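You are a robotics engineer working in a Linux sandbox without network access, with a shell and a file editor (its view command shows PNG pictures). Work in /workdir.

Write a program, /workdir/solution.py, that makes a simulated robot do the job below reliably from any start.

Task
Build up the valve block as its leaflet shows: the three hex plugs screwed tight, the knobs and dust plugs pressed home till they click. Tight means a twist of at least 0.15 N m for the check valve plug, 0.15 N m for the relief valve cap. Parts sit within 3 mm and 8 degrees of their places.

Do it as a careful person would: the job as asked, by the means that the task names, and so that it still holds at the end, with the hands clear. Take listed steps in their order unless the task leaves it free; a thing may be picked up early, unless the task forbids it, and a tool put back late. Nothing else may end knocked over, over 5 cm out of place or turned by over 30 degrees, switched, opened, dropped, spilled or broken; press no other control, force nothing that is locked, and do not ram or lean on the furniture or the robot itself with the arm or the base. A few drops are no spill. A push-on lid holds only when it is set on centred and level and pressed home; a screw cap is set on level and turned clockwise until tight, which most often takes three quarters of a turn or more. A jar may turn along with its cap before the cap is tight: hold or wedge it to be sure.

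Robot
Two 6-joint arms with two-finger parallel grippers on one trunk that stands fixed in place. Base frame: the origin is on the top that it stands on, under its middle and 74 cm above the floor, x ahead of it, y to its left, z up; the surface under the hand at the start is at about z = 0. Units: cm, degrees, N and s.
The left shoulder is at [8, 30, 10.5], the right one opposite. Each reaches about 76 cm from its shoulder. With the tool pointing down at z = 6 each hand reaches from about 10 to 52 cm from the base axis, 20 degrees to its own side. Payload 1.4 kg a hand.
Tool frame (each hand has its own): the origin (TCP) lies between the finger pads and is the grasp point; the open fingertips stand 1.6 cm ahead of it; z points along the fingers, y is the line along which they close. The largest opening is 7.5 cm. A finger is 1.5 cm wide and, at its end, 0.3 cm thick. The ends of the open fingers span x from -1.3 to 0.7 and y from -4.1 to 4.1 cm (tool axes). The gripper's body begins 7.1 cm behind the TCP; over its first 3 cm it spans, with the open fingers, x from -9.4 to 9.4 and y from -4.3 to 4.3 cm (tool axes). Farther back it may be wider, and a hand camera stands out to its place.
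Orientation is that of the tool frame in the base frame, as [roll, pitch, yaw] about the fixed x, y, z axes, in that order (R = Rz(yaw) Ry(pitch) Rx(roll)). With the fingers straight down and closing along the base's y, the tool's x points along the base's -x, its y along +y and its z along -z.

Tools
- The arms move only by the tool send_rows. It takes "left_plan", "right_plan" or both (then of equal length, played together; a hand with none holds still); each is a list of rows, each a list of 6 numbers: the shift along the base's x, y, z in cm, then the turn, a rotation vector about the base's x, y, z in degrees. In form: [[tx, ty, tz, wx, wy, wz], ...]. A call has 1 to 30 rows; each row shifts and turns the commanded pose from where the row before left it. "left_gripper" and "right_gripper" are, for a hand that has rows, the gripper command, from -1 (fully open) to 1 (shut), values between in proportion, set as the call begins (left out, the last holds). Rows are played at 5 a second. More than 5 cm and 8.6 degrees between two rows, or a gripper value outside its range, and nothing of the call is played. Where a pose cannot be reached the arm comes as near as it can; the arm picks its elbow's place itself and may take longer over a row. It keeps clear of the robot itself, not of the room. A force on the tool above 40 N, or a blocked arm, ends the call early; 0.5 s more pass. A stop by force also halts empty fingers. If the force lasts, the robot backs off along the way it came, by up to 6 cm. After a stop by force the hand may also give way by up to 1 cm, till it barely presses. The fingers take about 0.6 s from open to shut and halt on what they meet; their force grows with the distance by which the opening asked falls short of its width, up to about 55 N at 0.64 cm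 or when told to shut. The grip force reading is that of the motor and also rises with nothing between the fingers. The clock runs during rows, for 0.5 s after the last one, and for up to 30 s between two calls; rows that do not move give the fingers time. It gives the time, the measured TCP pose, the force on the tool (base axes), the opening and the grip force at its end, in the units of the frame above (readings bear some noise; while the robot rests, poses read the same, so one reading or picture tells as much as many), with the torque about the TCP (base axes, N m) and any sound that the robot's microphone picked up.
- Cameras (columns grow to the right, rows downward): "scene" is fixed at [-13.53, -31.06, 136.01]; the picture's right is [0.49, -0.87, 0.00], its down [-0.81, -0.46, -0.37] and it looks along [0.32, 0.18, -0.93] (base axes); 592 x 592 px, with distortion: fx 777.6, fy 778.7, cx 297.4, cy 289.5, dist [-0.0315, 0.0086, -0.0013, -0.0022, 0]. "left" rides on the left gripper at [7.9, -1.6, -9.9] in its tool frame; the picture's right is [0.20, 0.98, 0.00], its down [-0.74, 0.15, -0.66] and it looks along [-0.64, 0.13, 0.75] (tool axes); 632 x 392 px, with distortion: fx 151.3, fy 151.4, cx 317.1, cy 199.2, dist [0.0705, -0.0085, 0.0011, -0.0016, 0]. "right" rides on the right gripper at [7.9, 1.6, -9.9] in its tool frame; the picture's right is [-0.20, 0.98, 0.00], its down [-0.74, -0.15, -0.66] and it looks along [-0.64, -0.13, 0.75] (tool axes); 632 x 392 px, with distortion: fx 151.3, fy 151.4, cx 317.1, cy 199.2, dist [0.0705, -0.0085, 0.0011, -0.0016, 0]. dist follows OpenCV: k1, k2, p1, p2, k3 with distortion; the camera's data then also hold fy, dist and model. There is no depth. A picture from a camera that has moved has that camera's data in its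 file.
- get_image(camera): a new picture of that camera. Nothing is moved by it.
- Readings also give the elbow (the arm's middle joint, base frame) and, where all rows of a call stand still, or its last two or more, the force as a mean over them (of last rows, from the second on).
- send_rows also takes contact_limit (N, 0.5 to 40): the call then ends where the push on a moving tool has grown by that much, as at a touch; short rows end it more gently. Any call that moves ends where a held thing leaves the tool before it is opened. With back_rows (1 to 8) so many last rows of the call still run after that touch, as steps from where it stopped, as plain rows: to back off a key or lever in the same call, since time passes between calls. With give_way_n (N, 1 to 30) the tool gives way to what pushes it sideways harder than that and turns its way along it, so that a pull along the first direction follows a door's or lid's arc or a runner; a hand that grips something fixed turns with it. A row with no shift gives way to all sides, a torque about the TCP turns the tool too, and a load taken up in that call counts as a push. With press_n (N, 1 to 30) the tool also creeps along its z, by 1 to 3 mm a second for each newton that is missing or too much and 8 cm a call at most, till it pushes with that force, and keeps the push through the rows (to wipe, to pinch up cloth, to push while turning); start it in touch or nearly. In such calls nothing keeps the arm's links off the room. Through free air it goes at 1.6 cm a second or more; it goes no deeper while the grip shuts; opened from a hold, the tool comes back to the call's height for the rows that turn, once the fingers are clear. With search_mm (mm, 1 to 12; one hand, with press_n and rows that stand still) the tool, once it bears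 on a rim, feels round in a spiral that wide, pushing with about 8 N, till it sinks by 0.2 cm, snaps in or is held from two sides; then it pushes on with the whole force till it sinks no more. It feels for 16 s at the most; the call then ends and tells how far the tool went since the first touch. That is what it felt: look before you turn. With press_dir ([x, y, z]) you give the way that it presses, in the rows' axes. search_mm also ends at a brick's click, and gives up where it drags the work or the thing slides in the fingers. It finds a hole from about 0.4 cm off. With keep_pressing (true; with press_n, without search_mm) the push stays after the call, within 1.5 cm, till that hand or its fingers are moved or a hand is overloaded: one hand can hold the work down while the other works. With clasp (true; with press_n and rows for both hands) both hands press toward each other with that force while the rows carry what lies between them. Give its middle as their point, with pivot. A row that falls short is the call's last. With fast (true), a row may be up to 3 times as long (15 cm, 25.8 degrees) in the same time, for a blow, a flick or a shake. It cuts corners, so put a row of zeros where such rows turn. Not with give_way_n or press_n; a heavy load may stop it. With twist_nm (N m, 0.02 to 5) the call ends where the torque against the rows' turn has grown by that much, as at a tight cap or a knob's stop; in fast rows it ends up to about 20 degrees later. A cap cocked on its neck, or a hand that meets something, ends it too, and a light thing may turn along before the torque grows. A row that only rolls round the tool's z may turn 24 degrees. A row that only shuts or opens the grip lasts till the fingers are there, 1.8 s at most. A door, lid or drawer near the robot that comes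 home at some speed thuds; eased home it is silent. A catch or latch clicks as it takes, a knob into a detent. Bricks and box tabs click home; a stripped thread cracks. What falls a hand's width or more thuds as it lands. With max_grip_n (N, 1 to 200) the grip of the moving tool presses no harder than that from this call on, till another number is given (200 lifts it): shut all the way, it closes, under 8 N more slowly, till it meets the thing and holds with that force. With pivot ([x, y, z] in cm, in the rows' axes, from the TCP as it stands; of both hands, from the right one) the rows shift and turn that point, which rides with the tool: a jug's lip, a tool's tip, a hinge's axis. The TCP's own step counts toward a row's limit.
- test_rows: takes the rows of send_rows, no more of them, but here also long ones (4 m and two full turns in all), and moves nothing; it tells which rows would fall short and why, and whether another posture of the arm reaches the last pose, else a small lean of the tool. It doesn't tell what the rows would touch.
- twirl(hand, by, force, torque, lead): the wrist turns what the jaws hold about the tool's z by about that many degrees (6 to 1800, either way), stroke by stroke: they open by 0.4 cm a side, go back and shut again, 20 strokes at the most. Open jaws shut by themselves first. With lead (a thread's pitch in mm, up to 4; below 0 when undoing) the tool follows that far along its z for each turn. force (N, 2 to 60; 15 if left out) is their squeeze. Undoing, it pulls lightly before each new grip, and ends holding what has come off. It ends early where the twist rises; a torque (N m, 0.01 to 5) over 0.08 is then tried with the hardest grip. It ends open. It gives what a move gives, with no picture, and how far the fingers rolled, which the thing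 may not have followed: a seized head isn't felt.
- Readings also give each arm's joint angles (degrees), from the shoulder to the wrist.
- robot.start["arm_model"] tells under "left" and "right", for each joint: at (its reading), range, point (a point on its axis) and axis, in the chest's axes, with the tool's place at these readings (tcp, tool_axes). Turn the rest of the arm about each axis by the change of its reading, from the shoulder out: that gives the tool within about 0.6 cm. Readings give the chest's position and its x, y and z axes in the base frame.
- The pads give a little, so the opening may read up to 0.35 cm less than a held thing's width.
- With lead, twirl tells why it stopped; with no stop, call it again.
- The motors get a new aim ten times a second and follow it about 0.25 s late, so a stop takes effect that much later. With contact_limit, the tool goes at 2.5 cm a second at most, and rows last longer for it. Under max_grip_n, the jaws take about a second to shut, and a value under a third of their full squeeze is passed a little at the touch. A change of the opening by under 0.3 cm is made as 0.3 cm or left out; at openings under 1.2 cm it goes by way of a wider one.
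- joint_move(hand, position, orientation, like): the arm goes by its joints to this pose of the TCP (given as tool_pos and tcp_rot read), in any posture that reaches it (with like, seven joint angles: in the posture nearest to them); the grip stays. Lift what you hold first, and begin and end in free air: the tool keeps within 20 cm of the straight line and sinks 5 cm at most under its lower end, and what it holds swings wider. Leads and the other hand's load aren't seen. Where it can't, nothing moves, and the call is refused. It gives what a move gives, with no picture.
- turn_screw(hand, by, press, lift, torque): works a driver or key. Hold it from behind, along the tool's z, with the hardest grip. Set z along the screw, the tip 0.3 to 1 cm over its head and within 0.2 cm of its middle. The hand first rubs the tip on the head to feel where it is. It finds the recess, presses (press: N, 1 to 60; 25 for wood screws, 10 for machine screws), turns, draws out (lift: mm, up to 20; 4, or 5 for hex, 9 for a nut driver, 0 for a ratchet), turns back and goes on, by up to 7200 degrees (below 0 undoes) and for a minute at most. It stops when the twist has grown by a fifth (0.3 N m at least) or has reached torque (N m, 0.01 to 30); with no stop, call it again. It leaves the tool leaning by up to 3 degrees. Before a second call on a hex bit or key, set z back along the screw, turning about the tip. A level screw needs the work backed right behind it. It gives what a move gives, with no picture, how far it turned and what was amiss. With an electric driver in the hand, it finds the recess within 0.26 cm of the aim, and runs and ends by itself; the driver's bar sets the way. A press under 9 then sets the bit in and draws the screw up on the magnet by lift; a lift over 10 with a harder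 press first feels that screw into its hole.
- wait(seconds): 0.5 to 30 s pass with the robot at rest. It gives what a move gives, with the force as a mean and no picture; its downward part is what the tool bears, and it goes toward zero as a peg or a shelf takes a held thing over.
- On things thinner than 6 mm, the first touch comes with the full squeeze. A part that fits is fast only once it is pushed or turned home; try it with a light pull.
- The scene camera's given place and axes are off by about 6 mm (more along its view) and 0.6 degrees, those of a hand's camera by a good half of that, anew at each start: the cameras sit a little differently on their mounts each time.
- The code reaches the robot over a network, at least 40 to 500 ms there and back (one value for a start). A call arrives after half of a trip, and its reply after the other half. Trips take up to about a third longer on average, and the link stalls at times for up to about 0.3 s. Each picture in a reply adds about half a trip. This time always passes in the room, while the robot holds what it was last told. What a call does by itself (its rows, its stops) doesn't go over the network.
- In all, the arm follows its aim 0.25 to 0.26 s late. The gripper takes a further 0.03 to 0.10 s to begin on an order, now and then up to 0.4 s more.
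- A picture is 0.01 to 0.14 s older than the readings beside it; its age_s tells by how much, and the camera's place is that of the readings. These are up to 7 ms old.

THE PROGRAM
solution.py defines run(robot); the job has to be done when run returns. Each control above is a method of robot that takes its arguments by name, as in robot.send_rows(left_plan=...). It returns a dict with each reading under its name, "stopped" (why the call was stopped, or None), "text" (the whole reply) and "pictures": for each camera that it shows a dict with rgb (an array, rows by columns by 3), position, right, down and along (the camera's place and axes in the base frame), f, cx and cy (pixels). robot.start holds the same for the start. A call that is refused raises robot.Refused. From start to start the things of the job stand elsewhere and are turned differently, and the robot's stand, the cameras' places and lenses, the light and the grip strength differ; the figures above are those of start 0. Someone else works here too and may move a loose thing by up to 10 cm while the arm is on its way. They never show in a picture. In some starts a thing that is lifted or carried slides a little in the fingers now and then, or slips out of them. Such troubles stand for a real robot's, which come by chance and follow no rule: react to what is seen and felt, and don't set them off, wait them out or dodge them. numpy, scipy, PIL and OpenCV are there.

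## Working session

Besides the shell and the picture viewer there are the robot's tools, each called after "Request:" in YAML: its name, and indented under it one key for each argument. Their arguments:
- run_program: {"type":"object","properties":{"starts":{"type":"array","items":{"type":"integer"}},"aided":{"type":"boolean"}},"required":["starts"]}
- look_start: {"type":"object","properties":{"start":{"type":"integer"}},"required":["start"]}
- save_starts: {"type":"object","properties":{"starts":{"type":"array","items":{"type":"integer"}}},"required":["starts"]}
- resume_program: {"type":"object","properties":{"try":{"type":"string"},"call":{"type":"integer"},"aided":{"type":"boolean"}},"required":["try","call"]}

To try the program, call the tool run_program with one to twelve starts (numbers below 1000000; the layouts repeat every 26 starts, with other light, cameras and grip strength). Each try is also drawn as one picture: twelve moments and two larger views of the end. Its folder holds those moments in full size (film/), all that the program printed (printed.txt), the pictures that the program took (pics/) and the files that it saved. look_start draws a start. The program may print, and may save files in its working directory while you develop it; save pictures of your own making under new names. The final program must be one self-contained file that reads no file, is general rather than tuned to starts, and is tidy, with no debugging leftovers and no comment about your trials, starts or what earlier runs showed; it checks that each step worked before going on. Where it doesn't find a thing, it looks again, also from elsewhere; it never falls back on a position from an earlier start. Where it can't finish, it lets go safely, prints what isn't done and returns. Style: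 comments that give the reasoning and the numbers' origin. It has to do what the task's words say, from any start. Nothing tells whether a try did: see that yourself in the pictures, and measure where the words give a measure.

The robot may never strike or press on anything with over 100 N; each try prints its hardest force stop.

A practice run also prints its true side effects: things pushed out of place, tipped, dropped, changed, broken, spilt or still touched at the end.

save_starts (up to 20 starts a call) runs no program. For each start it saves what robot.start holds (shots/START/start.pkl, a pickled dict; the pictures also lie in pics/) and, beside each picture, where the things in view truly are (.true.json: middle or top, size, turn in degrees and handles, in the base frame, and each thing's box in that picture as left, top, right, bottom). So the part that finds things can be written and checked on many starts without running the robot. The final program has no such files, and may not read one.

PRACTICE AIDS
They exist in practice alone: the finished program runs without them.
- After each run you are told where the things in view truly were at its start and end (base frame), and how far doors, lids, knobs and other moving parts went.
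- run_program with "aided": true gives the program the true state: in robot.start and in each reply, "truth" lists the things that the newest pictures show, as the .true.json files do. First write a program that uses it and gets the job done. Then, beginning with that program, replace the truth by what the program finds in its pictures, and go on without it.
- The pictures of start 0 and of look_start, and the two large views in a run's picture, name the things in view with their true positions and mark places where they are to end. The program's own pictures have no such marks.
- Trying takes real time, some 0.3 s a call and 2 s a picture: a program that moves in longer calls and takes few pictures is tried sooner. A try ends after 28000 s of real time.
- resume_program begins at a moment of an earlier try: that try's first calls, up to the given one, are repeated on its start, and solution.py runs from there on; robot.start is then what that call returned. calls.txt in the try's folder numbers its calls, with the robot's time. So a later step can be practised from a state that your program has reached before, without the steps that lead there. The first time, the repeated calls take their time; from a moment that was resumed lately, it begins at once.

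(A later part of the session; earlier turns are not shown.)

```bash
cd /workdir && sed -n 1,175p src/40_parts.py; cat dev/sum.py dev/ed.py; cat res.sh
```

```text
# ---------------------------------------------------------------------------------------------
# The parts, and how they show in a picture
# ---------------------------------------------------------------------------------------------


def arc(radius, centre, low, high, steps=9):
    """Rings (height, radius) of a ball's zone between two latitudes."""
    angle = np.radians(np.linspace(low, high, steps))
    return list(zip(centre + radius * np.sin(angle), radius * np.cos(angle)))


def stack(*drums):
    """Cylinders (top, radius) that stand on each other."""
    feet = [0] + [top for top, _ in drums]
    return [[(foot, radius), (top, radius)] for foot, (top, radius) in zip(feet, drums)]


def coil(radius, length):
    return dict(pieces=stack((length, radius)), rests=(0, 90), reversible=True, waist=length / 2,
                hole=[(0, radius - 0.2), (length, radius - 0.2)], faint=0.35, squeeze=20)


def torus(radius):
    cord = arc(0.28, 0.28, -90, 90, 5)
    return dict(pieces=[[(z, radius - 0.3 + r) for z, r in cord]], rests=(0,), reversible=True,
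                hole=[(z, radius - 0.3 - r) for z, r in cord], waist=0.28, width=0.5, faint=0.3,
                squeeze=14)


class Kind:
    """A kind of part. All are round: convex pieces, each given by rings (height, radius).

    Heights count from the part's lower end as it is built in. rests are the tilts of its axis
    at which it can lie on a level surface. The pads take it at its waist; while it stands, the
    fingertips go down to its hem, if it has one, as what is below that goes into the block.
    faint is the share of its silhouette that may fail to show its colour. Polished steel
    mirrors the bench, and looks grey only in its gleam, where it faces up.
    """

    def __init__(self, name, colour, count, pieces, rests, waist, hem=None, hole=(),
                 reversible=False, faint=0.5, gleam=(), squeeze=30, width=None):
        self.name, self.colour, self.count = name, colour, count
        self.pieces = [np.array(piece, float) for piece in pieces]
        self.rings = np.vstack(self.pieces)
        self.hole, self.gleam = np.array(hole, float), [np.array(piece, float) for piece in gleam]
        self.length, self.radius = self.rings.max(0)
        self.rests, self.reversible, self.faint = rests, reversible, faint
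        self.waist, self.hem, self.squeeze = waist, hem, squeeze
        self.width = width or 2 * max(np.interp(waist, *piece.T, left=0, right=0)
                                      for piece in self.pieces)

    def depth(self, axis):
        """How far the part reaches below its middle when its axis points that way."""
        rise = np.asarray(axis)[..., 2:]
        return ((self.length / 2 - self.rings[:, 0]) * rise
                + self.rings[:, 1] * np.sqrt(np.maximum(1 - rise ** 2, 0))).max(-1)

    def resting_axes(self):
        axes = []
        for tilt in np.radians(self.rests):
            count = 1 if np.sin(tilt) < 0.01 else 12
            around = circle(count)[:6 if self.reversible else None]
            axes += list(np.sin(tilt) * around + np.cos(tilt) * UP)
        return axes


BALL = Kind("steel ball", "steel", 2, [arc(0.95, 0.95, -90, 90)], (0,), 0.95, faint=0.35,
            gleam=[arc(0.68, 1.2, -90, 90)])
POPPET = Kind("relief poppet", "yellow", 1, [[(0, 0.55), (0.6, 1.15), (1.8, 1.15)]],
              (0, 46, 90, 180), 1.2, 0.95)
CHECK_SPRING = Kind("check spring", "yellow", 2, hem=1.3, **coil(0.9, 2.0))
RELIEF_SPRING = Kind("relief spring", "red", 1, hem=1.5, **coil(1.1, 2.7))
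CHECK_RING = Kind("check valve o-ring", "rubber", 2, **torus(1.65))
RELIEF_RING = Kind("relief valve o-ring", "green", 1, **torus(1.85))
CHECK_PLUG = Kind("check valve plug", "steel", 2, stack((1.3, 0.95), (1.5, 1.8), (2.7, 1.45)),
                  (0, 55, 109, 180), 2.1, 1.75, faint=0.4)
RELIEF_CAP = Kind("relief valve cap", "yellow", 1, stack((1.3, 1.15), (1.5, 2.0), (3.2, 1.65)),
                  (0, 55, 103, 180), 2.4, 1.95)
RETURN_SPRING = Kind("return spring", "blue", 2, hem=1.15, **coil(0.7, 2.2))
SPOOL = Kind("valve spool", "steel", 2, stack((6.5, 0.78), (7.7, 0.38)), (90,), 5.5, 4.6,
             faint=0.3, gleam=stack((6.3, 0), (6.5, 0.78), (7.7, 0.38))[1:])
KNOB = Kind("spool knob", "black", 2, [arc(1.4, 1.1, -52, 90)], (0,), 1.1, squeeze=50)
DUST_PLUGS = {
    colour: Kind(f"{colour} dust plug", colour, 1, stack((1.0, 0.72), (1.2, 1.2), (2.3, 0.84)),
                 (0, 64, 108, 180), 1.8, 1.45, squeeze=40)
    for colour in PORTS}
KINDS = [BALL, POPPET, CHECK_SPRING, RELIEF_SPRING, CHECK_RING, RELIEF_RING, CHECK_PLUG, RELIEF_CAP,
         RETURN_SPRING, SPOOL, KNOB, *DUST_PLUGS.values()]
RINGS = (CHECK_RING, RELIEF_RING)


def across(axis):
    """Two unit vectors square to an axis and to each other."""
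    first = unit(np.cross(axis, [1.0, 0, 0] if abs(axis[0]) < 0.8 else [0, 1.0, 0]))
    return np.array([first, np.cross(axis, first)])


def tilt_of(axis):
    return np.degrees(np.arccos(np.clip(np.asarray(axis)[..., 2], -1, 1)))


class Part:
    """A part by its middle and its axis, in the base frame or, while held, in the tool frame."""

    ROUND = circle(20)[:, :2]

    def __init__(self, kind, centre, axis=UP):
        self.kind = kind
        self.centre, self.axis = np.array(centre, float), unit(np.array(axis, float))
        # What the pictures said of it: the views, its score in them and the share of a full one.
        self.views, self.gain, self.match = [], 0.0, 0.0
        self.doubtful = False  # another pose would fit them nearly as well
        self.perched = False  # in a hole or on a peg, which fixes its height and its axis

    def at(self, height):
        """The point of its axis at that height above its lower end."""
        return self.centre + (np.asarray(height)[..., None] - self.kind.length / 2) * self.axis

    @property
    def foot(self):
        """The height of its lowest point."""
        return self.centre[2] - self.kind.depth(self.axis)

    def points(self, rings):
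        spokes = self.ROUND @ across(self.axis)
        return self.at(rings[:, 0])[:, None] + rings[:, 1, None, None] * spokes

    def posed(self, origin, axes):
        return Part(self.kind, origin + axes @ self.centre, axes @ self.axis)

    def seen_from(self, origin, axes):
        return self.posed(-axes.T @ origin, axes.T)

    def tip(self, axis):
        """Turns it about its waist."""
        self.centre = self.at(self.kind.waist) + (self.kind.length / 2 - self.kind.waist) * axis
        self.axis = axis

    def rods(self):
        return [(self.at((piece[0, 0] + piece[-1, 0]) / 2), self.axis, piece[:, 1].max(),
                 (piece[-1, 0] - piece[0, 0]) / 2) for piece in self.kind.pieces]

    def balls(self):
        radius = min(self.kind.radius, self.kind.length / 2)
        heights = np.linspace(radius, self.kind.length - radius, 2 + int(self.kind.length / 2))
        centres = self.at(heights)
        if self.kind in RINGS:
            centres = self.points(np.array([[radius, self.kind.radius - radius]]))[0, ::2]
        return np.c_[centres, np.full(len(centres), radius)]


def ramp(value, low, high):
    return np.clip((value - low) / (high - low), 0, 1)


def grown(image, size):
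    return cv2.dilate(image, cv2.getStructuringElement(cv2.MORPH_ELLIPSE, (size, size)))


def log_colours(rgb):
    """Red over green, green over blue, and brightness, as logarithms."""
    red, green, blue = cv2.split(np.log(cv2.GaussianBlur(np.float32(rgb), (0, 0), 0.6) + 6))
    return cv2.merge([red - green, green - blue, green])


def surroundings(image):
    """The median over some 50 pixels of an image with values from 0 to 5.6."""
    coarse = cv2.resize(image * 45, None, fx=0.25, fy=0.25, interpolation=cv2.INTER_AREA)
    median = cv2.medianBlur(np.clip(coarse + 0.5, 0, 255).astype(np.uint8), 13)
    return cv2.resize(median.astype(np.float32), image.shape[::-1]) / 45


def colour_map(view, colour):
    """How surely each pixel has that colour, from 0 to 1.

import sys,glob,re
n=int(sys.argv[1]); only=[int(x) for x in sys.argv[2:]]
for d in sorted(glob.glob(f'/workdir/runs/{n:03d}_start*'),key=lambda d:int(d.split('start')[1])):
    s=int(d.split('start')[1])
    if only and s not in only: continue
    try: L=open(d+'/notes.txt').read().split('\n')
    except Exception: print(d,'no notes'); continue
    P=open(d+'/printed.txt').read().strip().split('\n')
    print(f'== {s} (L{s%26})',' | '.join(P[-3:])[-230:])
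    seat='';hs=[];out=[]
    for l in L:
        m=re.match(r'\[(\d+) p(\d+) (\d+)s\]\s+(.*)',l)
        if not m: continue
        c,p,t,x=m.groups(); o=None
        if x.startswith('FIT'):
            seat=x[4:].split(']')[0].replace('valve ','').replace('check','ck').replace('relief','rel')+']'
        elif x.startswith('height'): hs.append(x.split()[1])
        elif x.startswith('lower'):
            if len(hs)>2: o='hops '+' '.join(hs)
            hs=[]
        elif x.startswith('!!'): o=x+(' hops '+' '.join(hs) if hs else ''); hs=[]
        elif x.startswith(('STOP','SEARCH','NOTE','look_at')): o=x[:90]
        elif x.startswith('set_down'): o='set_down'
        elif x.startswith('heard') and 'snap' not in x: o=x
        elif x.startswith('recheck'):
            m=re.search(r'truth-belief \[(.*?)\] tilt (\d+)',x); r=x.split('->')[1]
            mt=re.search(r'\] t(\d+)',r)
            if r.strip().startswith('None'): o='recheck gone '+(m.group(0) if m else '')
            elif m and (max(abs(float(v)) for v in m.group(1).split())>0.55 or ('ball' not in x and min(abs(int(m.group(2))-int(mt.group(1))),abs(180-int(m.group(2))-int(mt.group(1))) if 'spring' in x or 'ring' in x else 999)>8)): o='recheck '+r[:130]
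        elif x.startswith(('take','hover')):
            m=re.search(r'w ([\d.]+) truth-belief\(tool\) \[(.*?)\] tilt (\d+)',x)
            if m and (max(abs(float(v)) for v in m.group(2).split())>0.5 or ('ball' not in seat and x.startswith('hover') and 6<int(m.group(3))<174)): o=x[:5]+' '+m.group(0)
        elif x.startswith(('fit','tighten')):
            m=re.search(r'truth \[(.*?)\] tilt (\d+)',x)
            if m:
                v=[float(v) for v in m.group(1).split()]; tl=int(m.group(2))
                if x.startswith('fit') and ('ck plug' in seat or 'cap' in seat): v[2]-=0.4
                if max(map(abs,v))>0.33 or ('ball' not in seat and 6<tl<174): o='BAD '+x[:5]+' '+m.group(0)
            m=re.search(r'-> (\d+)',x)
            if m and not 950<int(m.group(1))<1250: o=(o or '')+' turned '+m.group(1)
        if o: out.append(f'  [{c} p{p}] {seat} '+re.sub(r'\s+',' ',o))
    lim=int(__import__('os').environ.get('LIM',14))
    print('\n'.join(out[:lim])+(f'\n  ... {len(out)-lim} more' if len(out)>lim else '')) if out else None
def edit(path,*pairs):
    path=path if path.startswith('/') else __import__('glob').glob('/workdir/src/'+path+'*')[0]
    s=open(path).read()
    for p in pairs:
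        if len(p)==2:
            a,b=p; assert s.count(a)==1,(path,a,s.count(a)); s=s.replace(a,b)
        else:
            a,z,b=p; assert s.count(a)==1,(path,a,s.count(a)); i=s.index(a); j=s.index(z,i+1) if z else len(s); s=s[:i]+b+s[j:]
    open(path,'w').write(s)
#!/bin/bash
# usage: res.sh run call [extra.py]  (build for resume_program)
cd /workdir; ./build.sh dev/job.py $3; echo "RESUME=('$1',$2)" >> solution.py
```

```bash
cd /workdir && (nohup dev/mem.sh > /tmp/mem.log 2>&1 &) ; sleep 2; cat /tmp/mem.log
```

```text
23:19:44 349 3635 1 0.04
```

Request:
run_program:
  starts: [130,131,133,134,138,141,143,145,149,152]
  aided: true

```text
start 130: the program ran to its end; ended at 3340 s after 1683 calls; force stops 0; side effects: none; picture: runs/031_start130/film.png
truly, at the start (base frame, cm): steel ball middle [47.6, 26.6, 1.0], turned 126.0 degrees; check spring middle [39.7, 36.6, 1.0], turned -165.0 degrees; check valve o-ring middle [22.3, 32.2, 2.9], turned -90.0 degrees; return spring middle [32.5, 8.5, 1.1], turned 88.0 degrees; valve spool middle [39.7, 26.0, 4.5], turned -90.0 degrees; steel ball middle [33.1, -23.4, 2.8], turned 1.0 degrees; check spring middle [18.4, 4.3, 1.0], turned 58.0 degrees; return spring middle [32.0, -41.7, 1.1], turned 22.0 degrees; valve spool middle [39.7, -26.4, 4.5], turned -90.0 degrees; relief poppet middle [26.7, 19.3, 2.7], turned -86.0 degrees; relief spring middle [18.0, 34.5, 1.4], turned -23.0 degrees; relief valve o-ring middle [33.9, -32.6, 2.9], turned -90.0 degrees; check valve plug middle [20.4, 25.1, 3.2], turned -30.0 degrees; spool knob middle [37.7, 14.0, 1.3], turned -94.0 degrees; dust plug middle [30.5, 36.5, 1.2], turned -164.0 degrees; check valve plug middle [32.2, -13.5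, 1.7], turned -151.0 degrees
truly, at the end (base frame, cm): valve spool middle [28.7, 3.1, 6.7], turned -109.0 degrees; valve spool middle [28.7, -3.5, 6.7], turned 8.0 degrees; check valve plug middle [23.6, 6.4, 6.6], turned -70.0 degrees; spool knob middle [28.7, 3.1, 10.7], turned -43.0 degrees; dust plug middle [28.7, 9.3, 6.7], turned 64.0 degrees; check valve plug middle [23.6, -6.8, 6.6], turned 20.0 degrees; spool knob middle [28.7, -3.5, 10.7], turned -129.0 degrees; dust plug middle [28.7, -9.7, 6.7], turned -65.0 degrees; relief valve cap middle [23.6, -0.2, 6.8], turned 122.0 degrees; plain bush middle [24.2, 43.3, 2.6], turned -90.0 degrees; plain bush middle [24.2, 49.5, 2.6], turned -90.0 degrees; blind bush middle [30.4, 43.3, 1.6], turned -90.0 degrees; valve parts board middle [31.0, -26.5, 1.5], turned -90.0 degrees; flanged bush middle [30.4, 49.5, 1.6], turned -90.0 degrees; shaft cap middle [36.4, 43.3, 2.5], turned -90.0 degrees; valve parts board middle [31.0, 26.0, 1.5], turned -90.0 degrees
The valve block is built up.
calls 1683 pics 319 cpu 203

start 131: the program ran to its end; ended at 962 s after 495 calls; force stops 0; side effects: none; picture: runs/031_start131/film.png
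truly, at the start (base frame, cm): steel ball middle [33.0, 6.2, 1.0], turned -57.0 degrees; check spring middle [40.2, 19.7, 1.0], turned -162.0 degrees; return spring middle [48.5, 28.2, 1.1], turned -3.0 degrees; valve spool middle [39.7, 31.0, 4.5], turned -90.0 degrees; steel ball middle [21.5, 18.3, 1.0], turned -49.0 degrees; check spring middle [39.0, -27.1, 2.8], turned 141.0 degrees; check valve o-ring middle [21.6, -27.4, 2.9], turned -84.0 degrees; valve spool middle [38.3, -19.3, 4.5], turned -84.0 degrees; relief poppet middle [40.5, -0.9, 0.9], turned -11.0 degrees; relief spring middle [44.5, 40.7, 1.0], turned -85.0 degrees; relief valve o-ring middle [33.2, -26.1, 2.9], turned -84.0 degrees; check valve plug middle [13.0, -2.2, 1.4], turned -8.0 degrees; spool knob middle [40.0, 15.3, 1.3], turned -89.0 degrees; check valve plug middle [18.9, -21.1, 3.2], turned 63.0 degrees; spool knob middle [27.0, -31.8, 1.3], turned 61.0 degrees; dust plug middle [30.6, -38.3, 1.2], turned -98.0 degrees
truly, at the end (base frame, cm): steel ball middle [23.5, -1.7, 2.5], turned -122.0 degrees; check spring middle [23.6, 11.3, 4.1], turned -139.0 degrees; check valve o-ring middle [22.3, 37.2, 2.9], turned -90.0 degrees; return spring middle [48.5, 28.2, 1.1], turned -3.0 degrees; valve spool middle [39.7, 31.0, 4.5], turned -90.0 degrees; steel ball middle [23.6, 11.4, 2.5], turned -92.0 degrees; check spring middle [23.7, -1.7, 4.1], turned -149.0 degrees; check valve o-ring middle [21.6, -27.4, 2.9], turned -84.0 degrees; return spring middle [25.8, -37.2, 1.1], turned 1.0 degrees; valve spool middle [38.2, -19.3, 4.5], turned -84.0 degrees; relief poppet middle [23.7, 4.7, 1.5], turned 18.0 degrees; relief spring middle [23.5, 4.8, 3.8], turned -165.0 degrees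; relief valve o-ring middle [33.2, -25.9, 2.9], turned -81.0 degrees; check valve plug middle [13.0, -2.2, 1.4], turned -8.0 degrees; spool knob middle [40.0, 15.3, 1.3], turned -89.0 degrees; dust plug middle [13.4, 31.3, 1.2], turned -163.0 degrees
Not done: there is no way to take the relief valve o-ring
calls 495 pics 164 cpu 71

start 133: the program ran to its end; ended at 2032 s after 990 calls; force stops 0; side effects: none; picture: runs/031_start133/film.png
truly, at the start (base frame, cm): steel ball middle [33.1, 29.5, 2.8], turned 54.0 degrees; check spring middle [13.4, 30.5, 1.0], turned -95.0 degrees; check valve o-ring middle [20.8, 30.7, 2.9], turned -84.0 degrees; return spring middle [41.0, 12.7, 1.1], turned 79.0 degrees; valve spool middle [38.7, 26.5, 4.5], turned -84.0 degrees; steel ball middle [48.9, -26.3, 1.0], turned -39.0 degrees; check spring middle [40.7, -38.2, 1.0], turned -169.0 degrees; check valve o-ring middle [19.1, -31.6, 2.9], turned -93.0 degrees; return spring middle [33.6, 6.7, 1.1], turned -5.0 degrees; valve spool middle [36.8, -26.4, 4.5], turned -93.0 degrees; relief poppet middle [25.7, 22.5, 2.7], turned 32.0 degrees; relief spring middle [47.1, 27.1, 1.4], turned -50.0 degrees; relief valve o-ring middle [30.7, -32.3, 2.9], turned -93.0 degrees; check valve plug middle [34.5, -12.4, 1.4], turned 74.0 degrees; spool knob middle [32.1, 24.3, 3.1], turned 170.0 degrees; dust plug middle [14.5, 20.2, 1.2], turned 121.0 degrees
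truly, at the end (base frame, cm): valve spool middle [28.7, 3.1, 6.7], turned -135.0 degrees; valve spool middle [28.7, -3.5, 6.7], turned -53.0 degrees; check valve plug middle [23.6, 6.4, 6.6], turned 91.0 degrees; spool knob middle [28.7, 3.1, 10.7], turned -130.0 degrees; dust plug middle [28.7, 9.3, 6.7], turned 101.0 degrees; check valve plug middle [23.6, -6.8, 6.6], turned -34.0 degrees; spool knob middle [28.7, -3.5, 10.7], turned -175.0 degrees; dust plug middle [28.7, -9.7, 6.7], turned -153.0 degrees; relief valve cap middle [23.6, -0.2, 6.8], turned -89.0 degrees; plain bush middle [24.2, 43.3, 2.6], turned -90.0 degrees; valve parts board middle [28.1, -26.1, 1.5], turned -93.0 degrees; plain bush middle [24.2, 49.5, 2.6], turned -90.0 degrees; blind bush middle [30.4, 43.3, 1.6], turned -90.0 degrees; flanged bush middle [30.4, 49.5, 1.6], turned -90.0 degrees; shaft cap middle [36.4, 43.3, 2.5], turned -90.0 degrees; valve parts board middle [30.1, 25.5, 1.5], turned -84.0 degrees
The valve block is built up.
calls 990 pics 168 cpu 76

start 134: the program ran to its end; ended at 1659 s after 901 calls; force stops 0; side effects: none; picture: runs/031_start134/film.png
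truly, at the start (base frame, cm): steel ball middle [17.2, -8.9, 1.0], turned -122.0 degrees; check spring middle [15.7, -20.7, 1.0], turned -62.0 degrees; check valve o-ring middle [22.3, 2.2, 2.9], turned -90.0 degrees; return spring middle [18.2, -33.6, 1.1], turned -79.0 degrees; valve spool middle [39.7, -4.0, 4.5], turned -90.0 degrees; steel ball middle [46.9, -61.9, 1.0], turned -157.0 degrees; check spring middle [15.4, -47.4, 1.0], turned -9.0 degrees; check valve o-ring middle [22.3, -62.6, 2.9], turned -90.0 degrees; return spring middle [18.1, -61.3, 1.1], turned -88.0 degrees; valve spool middle [39.7, -56.4, 4.5], turned -90.0 degrees; relief poppet middle [17.7, -4.4, 0.9], turned 70.0 degrees; relief spring middle [33.3, -16.4, 1.4], turned 11.0 degrees; relief valve o-ring middle [33.9, -62.6, 2.9], turned -90.0 degrees; check valve plug middle [48.2, -1.2, 1.4], turned 49.0 degrees; spool knob middle [44.6, 5.0, 1.4], turned -75.0 degrees; dust plug middle [16.5, -39.1, 1.2], turned 170.0 degrees
truly, at the end (base frame, cm): steel ball middle [23.5, -23.6, 2.5], turned -102.0 degrees; check spring middle [23.5, -23.7, 4.1], turned -135.0 degrees; check valve o-ring middle [23.7, -23.6, 6.2], turned -131.0 degrees; return spring middle [28.6, -26.8, 1.7], turned -151.0 degrees; valve spool middle [28.7, -26.9, 6.7], turned -118.0 degrees; check spring middle [23.6, -36.7, 4.1], turned 20.0 degrees; check valve o-ring middle [23.6, -36.8, 6.2], turned -37.0 degrees; return spring middle [28.6, -33.4, 1.7], turned -64.0 degrees; valve spool middle [39.9, -56.3, 4.5], turned -92.0 degrees; relief poppet middle [23.6, -30.2, 1.5], turned 67.0 degrees; relief spring middle [23.7, -30.1, 3.8], turned -21.0 degrees; relief valve o-ring middle [23.6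, -30.3, 6.2], turned -7.0 degrees; check valve plug middle [23.6, -23.6, 6.6], turned 28.0 degrees; spool knob middle [44.6, 5.0, 1.4], turned -75.0 degrees; dust plug middle [16.5, -39.1, 1.2], turned 170.0 degrees; check valve plug middle [23.6, -36.8, 6.6], turned 101.0 degrees
Not done: there is no way to take the valve spool
calls 901 pics 124 cpu 55

start 138: the program ran to its end; ended at 1711 s after 809 calls; force stops 0; side effects: none; picture: runs/031_start138/film.png
truly, at the start (base frame, cm): steel ball middle [36.7, -8.9, 1.0], turned -7.0 degrees; check spring middle [12.9, 18.6, 1.0], turned 158.0 degrees; check valve o-ring middle [22.3, 22.2, 2.9], turned -90.0 degrees; return spring middle [39.1, 20.7, 2.9], turned 142.0 degrees; valve spool middle [39.7, 16.0, 4.5], turned -90.0 degrees; steel ball middle [45.3, -38.6, 1.0], turned -113.0 degrees; check spring middle [41.3, -16.6, 1.0], turned -25.0 degrees; return spring middle [23.1, -33.1, 2.9], turned 15.0 degrees; valve spool middle [40.0, -35.6, 4.5], turned -91.0 degrees; relief poppet middle [22.1, 15.6, 2.7], turned -131.0 degrees; relief spring middle [35.5, 3.8, 1.0], turned -22.0 degrees; relief valve o-ring middle [34.1, -41.8, 2.9], turned -91.0 degrees; check valve plug middle [14.7, 9.6, 1.4], turned 68.0 degrees; spool knob middle [45.1, 16.2, 1.3], turned 83.0 degrees; dust plug middle [50.3, 18.8, 1.2], turned 36.0 degrees; check valve plug middle [17.9, -8.5, 1.4], turned -42.0 degrees
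truly, at the end (base frame, cm): steel ball middle [23.6, -3.6, 2.5], turned 17.0 degrees; check spring middle [23.5, -3.6, 4.1], turned 128.0 degrees; check valve o-ring middle [22.3, 22.2, 2.9], turned -90.0 degrees; return spring middle [39.1, 20.7, 2.9], turned 142.0 degrees; valve spool middle [39.7, 16.0, 4.5], turned -90.0 degrees; check spring middle [23.7, -16.7, 4.1], turned -58.0 degrees; check valve o-ring middle [22.6, -41.7, 2.9], turned -91.0 degrees; return spring middle [23.1, -33.1, 2.9], turned 15.0 degrees; valve spool middle [40.0, -35.7, 4.5], turned -91.0 degrees; relief spring middle [23.7, -10.3, 3.8], turned 160.0 degrees; relief valve o-ring middle [34.3, -41.6, 3.0], turned -91.0 degrees; check valve plug middle [14.7, 9.6, 1.4], turned 67.0 degrees; spool knob middle [45.1, 16.2, 1.3], turned 83.0 degrees; dust plug middle [50.3, 18.8, 1.2], turned 36.0 degrees; check valve plug middle [17.9, -8.5, 1.4], turned -42.0 degrees; spool knob middle [49.5, -44.5, 1.4], turned -127.0 degrees
Not done: no relief valve o-ring could be taken
calls 809 pics 309 cpu 90

start 141: the program ran to its end; ended at 271 s after 246 calls; force stops 0; side effects: none; picture: runs/031_start141/film.png
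truly, at the start (base frame, cm): steel ball middle [27.7, 18.4, 2.8], turned 59.0 degrees; check spring middle [35.3, 3.3, 1.0], turned 144.0 degrees; check valve o-ring middle [22.3, 22.2, 2.9], turned -90.0 degrees; return spring middle [38.7, 8.1, 2.9], turned -175.0 degrees; valve spool middle [39.7, 16.0, 4.5], turned -90.0 degrees; steel ball middle [16.2, -47.5, 1.0], turned 116.0 degrees; check spring middle [32.3, -25.0, 1.0], turned -25.0 degrees; check valve o-ring middle [22.3, -42.6, 2.9], turned -90.0 degrees; valve spool middle [39.7, -36.4, 4.5], turned -90.0 degrees; relief poppet middle [14.8, 10.3, 0.9], turned -126.0 degrees; relief spring middle [14.0, -4.4, 1.4], turned 173.0 degrees; relief valve o-ring middle [33.9, -42.6, 2.9], turned -90.0 degrees; check valve plug middle [18.2, -19.8, 1.4], turned -46.0 degrees; spool knob middle [17.5, 19.0, 1.3], turned -87.0 degrees; dust plug middle [39.6, -12.8, 1.2], turned 141.0 degrees; check valve plug middle [28.3, -36.8, 3.2], turned 113.0 degrees
truly, at the end (base frame, cm): steel ball middle [27.7, 18.4, 2.8], turned 59.0 degrees; check spring middle [35.3, 3.3, 1.0], turned 144.0 degrees; check valve o-ring middle [22.3, 22.2, 2.9], turned -90.0 degrees; return spring middle [38.7, 8.1, 2.9], turned -175.0 degrees; valve spool middle [39.7, 16.0, 4.5], turned -90.0 degrees; steel ball middle [16.2, -47.5, 1.0], turned 116.0 degrees; check spring middle [32.3, -25.0, 1.0], turned -25.0 degrees; check valve o-ring middle [22.3, -42.6, 2.9], turned -90.0 degrees; valve spool middle [39.7, -36.4, 4.5], turned -90.0 degrees; relief poppet middle [8.2, 17.3, 0.9], turned -127.0 degrees; relief spring middle [14.0, -4.4, 1.4], turned 173.0 degrees; relief valve o-ring middle [33.9, -42.6, 2.9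], turned -90.0 degrees; check valve plug middle [18.2, -19.8, 1.4], turned -46.0 degrees; spool knob middle [17.5, 19.0, 1.3], turned -87.0 degrees; dust plug middle [39.6, -12.8, 1.2], turned 141.0 degrees; check valve plug middle [28.3, -36.8, 3.2], turned 113.0 degrees
Not done: the right arm did not get there
calls 246 pics 33 cpu 29

start 143: the program ran to its end; ended at 2005 s after 989 calls; force stops 0; side effects: none; picture: runs/031_start143/film.png
truly, at the start (base frame, cm): steel ball middle [39.4, -7.4, 1.0], turned 90.0 degrees; check spring middle [27.2, 8.5, 2.8], turned -54.0 degrees; check valve o-ring middle [20.8, 11.5, 2.9], turned -85.0 degrees; return spring middle [40.5, -17.5, 1.1], turned 173.0 degrees; valve spool middle [38.6, 6.7, 4.5], turned -85.0 degrees; steel ball middle [30.7, -62.5, 1.0], turned 121.0 degrees; check spring middle [38.2, -54.0, 2.8], turned 140.0 degrees; check valve o-ring middle [22.3, -52.6, 2.9], turned -90.0 degrees; return spring middle [34.5, -42.8, 2.9], turned 81.0 degrees; valve spool middle [39.7, -46.4, 4.5], turned -90.0 degrees; relief poppet middle [14.3, -1.9, 0.9], turned -110.0 degrees; relief spring middle [13.1, 15.2, 1.4], turned 106.0 degrees; relief valve o-ring middle [33.9, -52.6, 2.9], turned -90.0 degrees; check valve plug middle [34.9, -21.7, 1.4], turned -2.0 degrees; spool knob middle [37.1, 12.8, 3.1], turned 10.0 degrees; dust plug middle [9.2, -0.5, 1.2], turned 168.0 degrees
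truly, at the end (base frame, cm): valve spool middle [28.7, -16.9, 6.7], turned -165.0 degrees; valve spool middle [28.7, -23.5, 6.7], turned -39.0 degrees; check valve plug middle [23.6, -13.6, 6.6], turned 6.0 degrees; spool knob middle [28.7, -16.9, 10.7], turned -21.0 degrees; dust plug middle [28.7, -10.7, 6.7], turned -83.0 degrees; check valve plug middle [23.6, -26.8, 6.6], turned -110.0 degrees; spool knob middle [28.7, -23.5, 10.7], turned 29.0 degrees; dust plug middle [28.7, -29.7, 6.7], turned 65.0 degrees; relief valve cap middle [23.6, -20.2, 6.8], turned -133.0 degrees; dowel pin middle [24.2, 41.9, 3.0], turned -90.0 degrees; dowel pin middle [24.2, 35.7, 3.0], turned -90.0 degrees; plain bush middle [24.2, 29.5, 2.6], turned -90.0 degrees; thick washer middle [30.4, 41.9, 2.9], turned -90.0 degrees; thick washer middle [30.4, 35.7, 2.9], turned -90.0 degrees; flanged bush middle [30.4, 29.5, 1.6], turned -90.0 degrees; plain bush middle [24.2, 23.3, 2.6], turned -90.0 degrees
The valve block is built up.
calls 989 pics 153 cpu 63

start 145: the program ran to its end; ended at 1582 s after 861 calls; force stops 0; side effects: none; picture: runs/031_start145/film.png
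truly, at the start (base frame, cm): steel ball middle [16.4, 25.1, 1.0], turned -49.0 degrees; check spring middle [46.4, 15.5, 1.0], turned -54.0 degrees; check valve o-ring middle [22.3, 22.2, 2.9], turned -90.0 degrees; return spring middle [44.1, 25.4, 1.1], turned -69.0 degrees; valve spool middle [39.7, 16.0, 4.5], turned -90.0 degrees; steel ball middle [12.8, -4.1, 1.0], turned 120.0 degrees; check spring middle [42.0, -24.7, 1.0], turned 160.0 degrees; return spring middle [37.2, -18.9, 1.1], turned 89.0 degrees; valve spool middle [39.7, -36.4, 4.5], turned -90.0 degrees; relief poppet middle [33.6, 5.7, 1.0], turned -20.0 degrees; relief spring middle [38.5, -4.0, 1.4], turned 148.0 degrees; relief valve o-ring middle [33.9, -42.6, 2.9], turned -90.0 degrees; check valve plug middle [14.5, 1.5, 1.4], turned -106.0 degrees; spool knob middle [38.1, 26.9, 1.3], turned -164.0 degrees; dust plug middle [7.6, 10.6, 1.2], turned 113.0 degrees; check valve plug middle [17.2, -19.9, 1.4], turned 135.0 degrees
truly, at the end (base frame, cm): valve spool middle [39.8, 16.0, 4.5], turned -90.0 degrees; valve spool middle [39.7, -36.4, 4.5], turned -90.0 degrees; check valve plug middle [23.6, -3.6, 6.6], turned -86.0 degrees; spool knob middle [38.1, 26.9, 1.3], turned -164.0 degrees; dust plug middle [7.6, 10.6, 1.2], turned 113.0 degrees; check valve plug middle [23.6, -16.8, 6.6], turned 173.0 degrees; spool knob middle [18.9, -11.0, 1.3], turned 156.0 degrees; relief valve cap middle [23.6, -10.2, 6.8], turned 79.0 degrees; plain bush middle [24.2, 39.5, 2.6], turned -90.0 degrees; dowel pin middle [24.2, 45.7, 3.0], turned -90.0 degrees; plain bush middle [24.2, 33.3, 2.6], turned -90.0 degrees; flanged bush middle [30.4, 39.5, 1.6], turned -90.0 degrees; thick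 washer middle [30.4, 45.7, 2.9], turned -90.0 degrees; blind bush middle [30.4, 33.3, 1.6], turned -90.0 degrees; valve parts board middle [31.0, -36.4, 1.5], turned -90.0 degrees; pump parts board middle [33.5, 42.6, 1.5], turned -90.0 degrees
Not done: there is no way to take the valve spool
calls 861 pics 126 cpu 64

start 149: the program ran to its end; ended at 1871 s after 934 calls; force stops 0; side effects: none; picture: runs/031_start149/film.png
truly, at the start (base frame, cm): steel ball middle [20.6, 23.6, 2.8], turned -69.0 degrees; check spring middle [31.5, 15.4, 1.0], turned 162.0 degrees; check valve o-ring middle [16.5, 33.6, 2.9], turned -89.0 degrees; return spring middle [35.4, 14.0, 1.1], turned 105.0 degrees; valve spool middle [34.0, 27.7, 4.5], turned -89.0 degrees; steel ball middle [37.7, -19.2, 2.8], turned 145.0 degrees; check spring middle [42.3, -13.0, 1.0], turned 76.0 degrees; check valve o-ring middle [22.3, -32.6, 2.9], turned -90.0 degrees; return spring middle [18.2, 1.3, 1.1], turned 164.0 degrees; valve spool middle [39.7, -26.4, 4.5], turned -90.0 degrees; relief poppet middle [40.1, 9.7, 0.9], turned -16.0 degrees; relief spring middle [21.8, 14.7, 1.4], turned -141.0 degrees; relief valve o-ring middle [33.9, -32.6, 2.9], turned -90.0 degrees; check valve plug middle [37.8, 36.3, 1.5], turned -42.0 degrees; spool knob middle [17.1, 12.2, 1.3], turned -35.0 degrees; dust plug middle [45.1, 31.3, 1.2], turned -91.0 degrees
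truly, at the end (base frame, cm): valve spool middle [28.7, 3.1, 6.7], turned -134.0 degrees; valve spool middle [28.7, -3.5, 6.7], turned -50.0 degrees; check valve plug middle [23.6, 6.4, 6.6], turned -121.0 degrees; spool knob middle [28.7, 3.1, 10.7], turned 55.0 degrees; dust plug middle [28.7, 9.3, 6.7], turned -131.0 degrees; check valve plug middle [23.6, -6.8, 6.6], turned -146.0 degrees; spool knob middle [28.7, -3.5, 10.7], turned -28.0 degrees; dust plug middle [28.7, -9.7, 6.7], turned 61.0 degrees; relief valve cap middle [23.6, -0.2, 6.8], turned 60.0 degrees; plain bush middle [24.2, 49.5, 2.6], turned -90.0 degrees; valve parts board middle [31.0, -26.4, 1.5], turned -90.0 degrees; valve parts board middle [25.3, 27.5, 1.5], turned -89.0 degrees; flanged bush middle [30.4, 49.5, 1.6], turned -90.0 degrees; dowel pin middle [24.2, 55.7, 3.0], turned -90.0 degrees; thick washer middle [30.4, 55.7, 2.9], turned -90.0 degrees; pump parts board middle [33.5, 52.6, 1.5], turned -90.0 degrees
The valve block is built up.
calls 934 pics 158 cpu 62

start 152: the program ran to its end; ended at 1477 s after 759 calls; force stops 0; side effects: none; picture: runs/031_start152/film.png
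truly, at the start (base frame, cm): steel ball middle [17.4, -6.9, 1.0], turned -155.0 degrees; check spring middle [15.3, 16.3, 1.0], turned 89.0 degrees; check valve o-ring middle [22.2, 21.8, 2.9], turned -94.0 degrees; return spring middle [18.2, 27.6, 1.1], turned 156.0 degrees; valve spool middle [39.1, 14.2, 4.5], turned -94.0 degrees; steel ball middle [12.7, -41.0, 1.0], turned 1.0 degrees; check spring middle [18.2, -34.2, 1.0], turned -59.0 degrees; check valve o-ring middle [22.3, -42.6, 2.9], turned -90.0 degrees; return spring middle [14.4, -16.9, 1.1], turned -131.0 degrees; valve spool middle [39.7, -36.4, 4.5], turned -90.0 degrees; relief poppet middle [41.2, -12.5, 0.9], turned 8.0 degrees; relief spring middle [15.6, 9.7, 1.4], turned -111.0 degrees; relief valve o-ring middle [33.9, -42.6, 2.9], turned -90.0 degrees; check valve plug middle [33.4, 14.2, 3.2], turned 88.0 degrees; spool knob middle [33.0, 28.9, 1.3], turned 36.0 degrees; dust plug middle [12.3, -0.8, 1.2], turned 46.0 degrees
truly, at the end (base frame, cm): valve spool middle [39.1, 14.2, 4.5], turned -95.0 degrees; valve spool middle [40.0, -36.4, 4.5], turned -89.0 degrees; check valve plug middle [23.6, -3.6, 6.6], turned 89.0 degrees; spool knob middle [33.0, 28.9, 1.3], turned 36.0 degrees; dust plug middle [12.3, -0.8, 1.2], turned 46.0 degrees; check valve plug middle [23.6, -16.8, 6.6], turned -121.0 degrees; spool knob middle [38.4, -51.1, 1.3], turned -162.0 degrees; dust plug middle [27.2, -50.3, 1.2], turned -59.0 degrees; relief valve cap middle [23.6, -10.2, 6.8], turned 67.0 degrees; plain bush middle [24.2, 39.5, 2.6], turned -90.0 degrees; plain bush middle [24.2, 33.3, 2.6], turned -90.0 degrees; dowel pin middle [24.2, 45.7, 3.0], turned -90.0 degrees; flanged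 bush middle [30.4, 39.5, 1.6], turned -90.0 degrees; thick washer middle [30.4, 45.7, 2.9], turned -90.0 degrees; blind bush middle [30.4, 33.3, 1.6], turned -90.0 degrees; dowel pin middle [24.2, 51.9, 3.0], turned -90.0 degrees
Not done: there is no way to take the valve spool
calls 759 pics 128 cpu 62
```

```bash
cd /workdir; awk '{print $2,$4,$5}' /tmp/mem.log | sort -n | tail -2; LIM=12 python dev/sum.py 31 | cut -c1-190
```

```text
2402 19 0.49
2529 21 4.74
== 130 (L0) The valve block is built up. | calls 1683 pics 319 cpu 203
  [93 p36] [steel ball +6.6] recheck <steel ball [47.62 25.94 0.95] t0 g0.8 m0.34> | truth-belief [-0.02 0.66 0.05] tilt 0
  [244 p67] [rel o-ring +0.0] BAD fit [ truth [-0.34 -0.25 0.12] tilt 10
  [311 p76] [ck o-ring -6.6] hops 0.16 0.14 0.15 0.16
  [394 p81] [rel cap +0.0] hops 0.02 0.06 -0.08 0.08 0.07 0.05 -0.37 0.03 -0.4 -0.67
  [484 p86] [ck plug +6.6] look_at <check valve plug [20.46 25.09 3.15] t0 g7.7 m0.72> pic85 -> pic86 | 
  [486 p87] [ck plug +6.6] look_at <check valve plug [20.46 25.09 3.15] t0 g7.7 m0.72> pic85 pic86 -> pic87 | 
  [599 p96] [ck plug -6.6] look_at <check valve plug [ 31.88 -13.52 1.81] t109 g2.4 m0.33> pic95 -> pic96 | 
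  [601 p97] [ck plug -6.6] look_at <check valve plug [ 31.88 -13.52 1.81] t109 g2.4 m0.33> pic95 pic96 -> pic97 | 
  [601 p97] [ck plug -6.6] recheck gone 
  [601 p97] [ck plug -6.6] SEARCH check valve plug
  [607 p100] [ck plug -6.6] look_at <check valve plug [ 31.39 -13.2 1.81] t109 g1.2 m0.25> -> pic100 | 
  [607 p100] [ck plug -6.6] recheck gone truth-belief [ 0.81 -0.3 -0.11] tilt 109
  ... 129 more
== 131 (L1) Not done: there is no way to take the relief valve o-ring | calls 495 pics 164 cpu 71
  [72 p32] [rel poppet +0.0] look_at <relief poppet [40.13 -0.91 0.9 ] t0 g3.7 m0.71> pic31 -> pic32 | 
  [74 p33] [rel poppet +0.0] look_at <relief poppet [40.13 -0.91 0.9 ] t0 g3.7 m0.71> pic31 pic32 -> pic33 | 
  [108 p40] [steel ball +6.6] look_at <steel ball [21.64 18.37 0.95] t0 g1.0 m0.53> -> pic40 | 
  [125 p43] [steel ball +6.6] hover w 1.73 truth-belief(tool) [-0.73 -0.03 0.06] tilt 2
  [137 p46] [steel ball -6.6] look_at <steel ball [32.72 6.4 0.95] t0 g1.4 m0.57> -> pic46 | 
  [183 p53] [rel spring +0.0] set_down
  [283 p70] [rel o-ring +0.0] STOP right stopped in row 4 (right hand): the held thing left the tool; the commanded pose
  [283 p70] [rel o-ring +0.0] !! take Dropped the relief valve o-ring has left the fingers
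  [285 p70] [rel o-ring +0.0] SEARCH relief valve o-ring [ 33.07 -25.97 4.98]
  [333 p93] [rel o-ring +0.0] SEARCH relief valve o-ring
  [416 p132] [rel o-ring +0.0] !! fetch Trouble no relief valve o-ring could be taken
  [418 p132] [rel o-ring +0.0] SEARCH relief valve o-ring
  ... 5 more
== 133 (L3) The valve block is built up. | calls 990 pics 168 cpu 76
  [73 p33] [rel poppet +0.0] look_at <relief poppet [25.59 22.61 2.7 ] t0 g2.5 m0.48> pic32 -> pic33 | 
  [76 p34] [rel poppet +0.0] look_at <relief poppet [25.59 22.61 2.7 ] t0 g2.5 m0.48> pic32 pic33 -> pic34 | 
  [206 p57] [ck spring +6.6] take w 1.72 truth-belief(tool) [-0.57 -0.11 0.35] tilt 2
  [367 p87] [rel cap +0.0] look_at <relief valve cap [ 37.41 -30.91 3.4 ] t0 g9.9 m0.77> pic86 -> pic87 | 
  [369 p88] [rel cap +0.0] look_at <relief valve cap [ 37.41 -30.91 3.4 ] t0 g9.9 m0.77> pic86 pic87 -> pic88 | 
  [478 p97] [ck plug +6.6] look_at <check valve plug [ 34.4 -12.58 1.35] t0 g8.0 m0.71> pic96 -> pic97 | 
  [481 p98] [ck plug +6.6] look_at <check valve plug [ 34.4 -12.58 1.35] t0 g8.0 m0.71> pic96 pic97 -> pic98 | 
  [808 p134] [spool knob +3.3] look_at <spool knob [31.91 24.41 3.05] t0 g4.2 m0.80> pic133 -> pic134 | 
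  [811 p135] [spool knob +3.3] look_at <spool knob [31.91 24.41 3.05] t0 g4.2 m0.80> pic133 pic134 -> pic135 | 
  [842 p142] [spool knob -3.3] look_at <spool knob [13.02 -4.44 1.25] t0 g3.7 m0.71> pic141 -> pic142 | 
  [845 p143] [spool knob -3.3] look_at <spool knob [13.02 -4.44 1.25] t0 g3.7 m0.71> pic141 pic142 -> pic143 | 
  [881 p150] [red dust plug +9.5] look_at <red dust plug [14.44 20.35 1.15] t0 g5.1 m0.89> pic149 -> pic150 | 
  ... 5 more
== 134 (L4) Not done: there is no way to take the valve spool | calls 901 pics 124 cpu 55
  [121 p40] [steel ball -6.6] !! touch Trouble the fingers did not find the bench
  [285 p69] [ck o-ring +6.6] !! take Trouble the fingers shut to 0.0 cm, which is no check valve o-ring
  [289 p70] [ck o-ring +6.6] recheck <check valve o-ring [22.78 2.52 2.88] t0 g2.6 m0.44> | truth-belief [-0.58 -0.22 0.02] tilt 0
  [344 p79] [ck o-ring -6.6] take w 0.48 truth-belief(tool) [-0.28 0.1 0.56] tilt 5
  [643 p101] [ck plug -6.6] hops 0.05 0.08 -0.56
  [770 p107] [return spring +3.3] take w 1.35 truth-belief(tool) [ 0.53 -0.2 -0.28] tilt 3
  [830 p115] [spool +3.3] !! touch Trouble the fingers did not find the bench
  [841 p116] [spool +3.3] !! touch Trouble the fingers did not find the bench
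  [888 p123] [spool -3.3] !! take Trouble the valve spool is no longer there
  [893 p124] [spool -3.3] recheck gone truth-belief [ 0.14 -0.2 0.05] tilt 0
  [893 p124] [spool -3.3] !! plan_grip Trouble there is no way to take the valve spool
  [894 p124] [spool -3.3] !! plan_grip Trouble there is no way to take the valve spool
  ... 4 more
== 138 (L8) Not done: no relief valve o-ring could be taken | calls 809 pics 309 cpu 90
  [169 p46] [rel spring +0.0] set_down
  [193 p49] [rel spring +0.0] set_down
  [196 p50] [rel spring +0.0] recheck <relief spring [11.76 5.92 1.35] t0 g5.3 m0.66> | truth-belief [-0.66 -0.42 0.25] tilt 165
  [205 p52] [rel spring +0.0] take w 2.07 truth-belief(tool) [-0.22 -0.04 0.91] tilt 180
  [208 p53] [rel spring +0.0] hover w 2.07 truth-belief(tool) [-0.06 0.17 0.55] tilt 180
  [283 p66] [rel o-ring +0.0] STOP right stopped in row 4 (right hand): the held thing left the tool; the commanded pose
  [283 p66] [rel o-ring +0.0] !! take Dropped the relief valve o-ring has left the fingers
  [285 p66] [rel o-ring +0.0] SEARCH relief valve o-ring [ 34.04 -41.55 4.96]
  [330 p87] [rel o-ring +0.0] SEARCH relief valve o-ring
  [410 p125] [rel o-ring +0.0] !! fetch Trouble no relief valve o-ring could be taken
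  [412 p125] [rel o-ring +0.0] SEARCH relief valve o-ring
  [485 p160] [rel o-ring +0.0] !! fetch Trouble no relief valve o-ring could be taken
  ... 8 more
== 141 (L11) Not done: the right arm did not get there | calls 246 pics 33 cpu 29
  [64 p29] [rel poppet +0.0] recheck gone truth-belief [-6.55 6.58 -0. ] tilt 0
  [69 p31] [rel poppet +0.0] look_at <relief poppet [ 8.53 17.58 0.9 ] t0 g3.4 m0.70> pic30 -> pic31 | 
  [72 p32] [rel poppet +0.0] look_at <relief poppet [ 8.53 17.58 0.9 ] t0 g3.4 m0.70> pic30 pic31 -> pic32 | 
  [88 p32] [rel poppet +0.0] STOP right None ["right hand out of reach, approached as far as the arm can: row 7 (row 7:
  [90 p32] [rel poppet +0.0] STOP right None ["right hand out of reach, approached as far as the arm can: row 12 (row 1
  [92 p32] [rel poppet +0.0] STOP right None ["right hand out of reach, approached as far as the arm can: row 12 (row 1
  [93 p32] [rel poppet +0.0] !! travel Trouble the right arm did not get there
  [119 p33] [rel poppet +0.0] recheck <relief poppet [ 8.03 18.86 1.04] t46 g2.8 m0.63> | truth-belief [ 0.17 -1.56 -0.14] tilt 0
  [120 p33] [rel poppet +0.0] STOP right None ["right hand out of reach, approached as far as the arm can: row 1 (row 1:
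  [121 p33] [rel poppet +0.0] !! travel Trouble the right arm did not get there
  [144 p33] [rel poppet +0.0] STOP right None ["right hand out of reach, approached as far as the arm can: row 20 (row 2
  [145 p33] [rel poppet +0.0] STOP right None ["right hand out of reach, approached as far as the arm can: row 1 (row 1:
  ... 18 more
== 143 (L13) The valve block is built up. | calls 989 pics 153 cpu 63
  [74 p31] [rel poppet +0.0] take w 2.15 truth-belief(tool) [0.01 0.03 0.54] tilt 1
  [154 p46] [rel spring +0.0] take w 2.07 truth-belief(tool) [-0.05 -0.13 0.79] tilt 1
  [178 p51] [ck spring +6.6] take w 1.68 truth-belief(tool) [ 0.19 -0.14 0.65] tilt 0
  [261 p65] [ck o-ring +6.6] !! take Trouble the fingers shut to 0.0 cm, which is no check valve o-ring
  [320 p77] [rel cap +0.0] look_at <relief valve cap [ 45.41 -51.31 1.6 ] t0 g8.3 m0.69> pic76 -> pic77 | 
  [322 p78] [rel cap +0.0] look_at <relief valve cap [ 45.41 -51.31 1.6 ] t0 g8.3 m0.69> pic76 pic77 -> pic78 | 
  [721 p111] [spool +3.3] !! take Trouble something keeps the fingers from the valve spool
  [791 p122] [spool knob +3.3] recheck <spool knob [37.64 13.54 3.05] t0 g3.3 m0.62> | truth-belief [-0.54 -0.74 0.05] tilt 0 DOUBT
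  [794 p123] [spool knob +3.3] look_at <spool knob [37.64 13.54 3.05] t0 g3.3 m0.62> pic122 -> pic123 | 
  [796 p124] [spool knob +3.3] look_at <spool knob [37.64 13.54 3.05] t0 g3.3 m0.62> pic122 pic123 -> pic124 | 
  [796 p124] [spool knob +3.3] recheck <spool knob [37.66 13.54 3.05] t0 g3.5 m0.66> | truth-belief [-0.56 -0.74 0.05] tilt 0 DOUBT
  [799 p125] [spool knob +3.3] recheck <spool knob [37.62 13.54 3.05] t0 g3.5 m0.67> | truth-belief [-0.52 -0.74 0.05] tilt 0 DOUBT
  ... 11 more
== 145 (L15) Not done: there is no way to take the valve spool | calls 861 pics 126 cpu 64
  [68 p30] [rel poppet +0.0] recheck <relief poppet [33.6 5.68 0.9 ] t0 g3.1 m0.58> | truth-belief [0. 0.02 0.1 ] tilt 46 DOUBT
  [71 p31] [rel poppet +0.0] look_at <relief poppet [33.6 5.68 0.9 ] t0 g3.1 m0.58> pic30 -> pic31 | 
  [74 p32] [rel poppet +0.0] look_at <relief poppet [33.6 5.68 0.9 ] t0 g3.1 m0.58> pic30 pic31 -> pic32 | 
  [98 p35] [rel poppet +0.0] set_down
  [102 p37] [rel poppet +0.0] look_at <relief poppet [ 33.26 -52.31 0.9 ] t0 g4.4 m0.81> pic36 -> pic37 | 
  [104 p38] [rel poppet +0.0] look_at <relief poppet [ 33.26 -52.31 0.9 ] t0 g4.4 m0.81> pic36 pic37 -> pic38 | 
  [137 p44] [steel ball +6.6] !! plan_grip Trouble there is no way to take the steel ball
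  [156 p47] [steel ball +6.6] take w 1.75 truth-belief(tool) [-0.5 -0.18 0.63] tilt 2
  [159 p48] [steel ball +6.6] hover w 1.75 truth-belief(tool) [-0.34 -0.04 0.58] tilt 4
  [294 p71] [rel o-ring +0.0] !! take Trouble the fingers shut to 0.0 cm, which is no relief valve o-ring
  [298 p72] [rel o-ring +0.0] recheck <relief valve o-ring [ 34.85 -42.17 2.88] t0 g1.5 m0.23> | truth-belief [-0.35 -0.03 0.02] tilt 16
  [316 p75] [rel o-ring +0.0] hover w 0.39 truth-belief(tool) [0.1 0.05 0.19] tilt 13
  ... 14 more
== 149 (L19) The valve block is built up. | calls 934 pics 158 cpu 62
  [68 p30] [rel poppet +0.0] look_at <relief poppet [40.05 10.02 0.9 ] t0 g3.8 m0.72> pic29 -> pic30 | 
  [70 p31] [rel poppet +0.0] look_at <relief poppet [40.05 10.02 0.9 ] t0 g3.8 m0.72> pic29 pic30 -> pic31 | 
  [271 p70] [ck o-ring +6.6] look_at <check valve o-ring [16.55 33.65 2.88] t0 g2.9 m0.56> -> pic70 | 
  [329 p81] [rel cap +0.0] look_at <relief valve cap [ 27.05 -39.9 1.6 ] t0 g10.0 m0.78> pic80 -> pic81 | 
  [331 p82] [rel cap +0.0] look_at <relief valve cap [ 27.05 -39.9 1.6 ] t0 g10.0 m0.78> pic80 pic81 -> pic82 | 
  [438 p90] [ck plug +6.6] recheck <check valve plug [37.58 36.26 1.35] t0 g6.4 m0.60> | truth-belief [0.22 0.04 0.15] tilt 15 DOUBT
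  [440 p91] [ck plug +6.6] look_at <check valve plug [37.58 36.26 1.35] t0 g6.4 m0.60> pic90 -> pic91 | 
  [442 p92] [ck plug +6.6] look_at <check valve plug [37.58 36.26 1.35] t0 g6.4 m0.60> pic90 pic91 -> pic92 | 
  [442 p92] [ck plug +6.6] recheck <check valve plug [37.58 36.24 1.35] t0 g5.3 m0.52> | truth-belief [0.22 0.06 0.15] tilt 15 DOUBT
  [444 p93] [ck plug +6.6] recheck <check valve plug [37.78 36.34 1.35] t0 g5.3 m0.53> | truth-belief [ 0.02 -0.04 0.15] tilt 15 DOUBT
  [464 p96] [ck plug +6.6] hover w 2.66 truth-belief(tool) [ 0.14 -0.2 -0.01] tilt 18
  [705 p114] [return spring -3.3] take w 1.36 truth-belief(tool) [-0.6 0.1 0.41] tilt 0
  ... 8 more
== 152 (L22) Not done: there is no way to take the valve spool | calls 759 pics 128 cpu 62
  [72 p32] [rel poppet +0.0] look_at <relief poppet [ 41.34 -12.63 0.9 ] t0 g3.9 m0.72> pic31 -> pic32 | 
  [74 p33] [rel poppet +0.0] look_at <relief poppet [ 41.34 -12.63 0.9 ] t0 g3.9 m0.72> pic31 pic32 -> pic33 | 
  [223 p60] [ck spring -6.6] STOP right None ["right hand out of reach, approached as far as the arm can: row 2 (row 2:
  [255 p65] [rel o-ring +0.0] !! take Trouble the fingers shut to 0.0 cm, which is no relief valve o-ring
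  [340 p80] [ck o-ring -6.6] BAD fit [ truth [-0.09 -0.25 0.12] tilt 9
  [455 p89] [ck plug +6.6] look_at <check valve plug [33.25 14.24 3.15] t0 g8.0 m0.72> pic88 -> pic89 | 
  [457 p90] [ck plug +6.6] look_at <check valve plug [33.25 14.24 3.15] t0 g8.0 m0.72> pic88 pic89 -> pic90 | 
  [717 p115] [spool +3.3] recheck gone truth-belief [-0.04 0.08 0.05] tilt 0
  [717 p115] [spool +3.3] SEARCH valve spool [39.14 14.12 4.45]
  [726 p119] [spool +3.3] recheck gone truth-belief [-1.78 -0.65 3.72] tilt 0
  [726 p119] [spool +3.3] SEARCH valve spool [40.88 14.85 0.78]
  [730 p121] [spool +3.3] recheck gone truth-belief [-1.25 4.07 3.72] tilt 0
  ... 8 more
```

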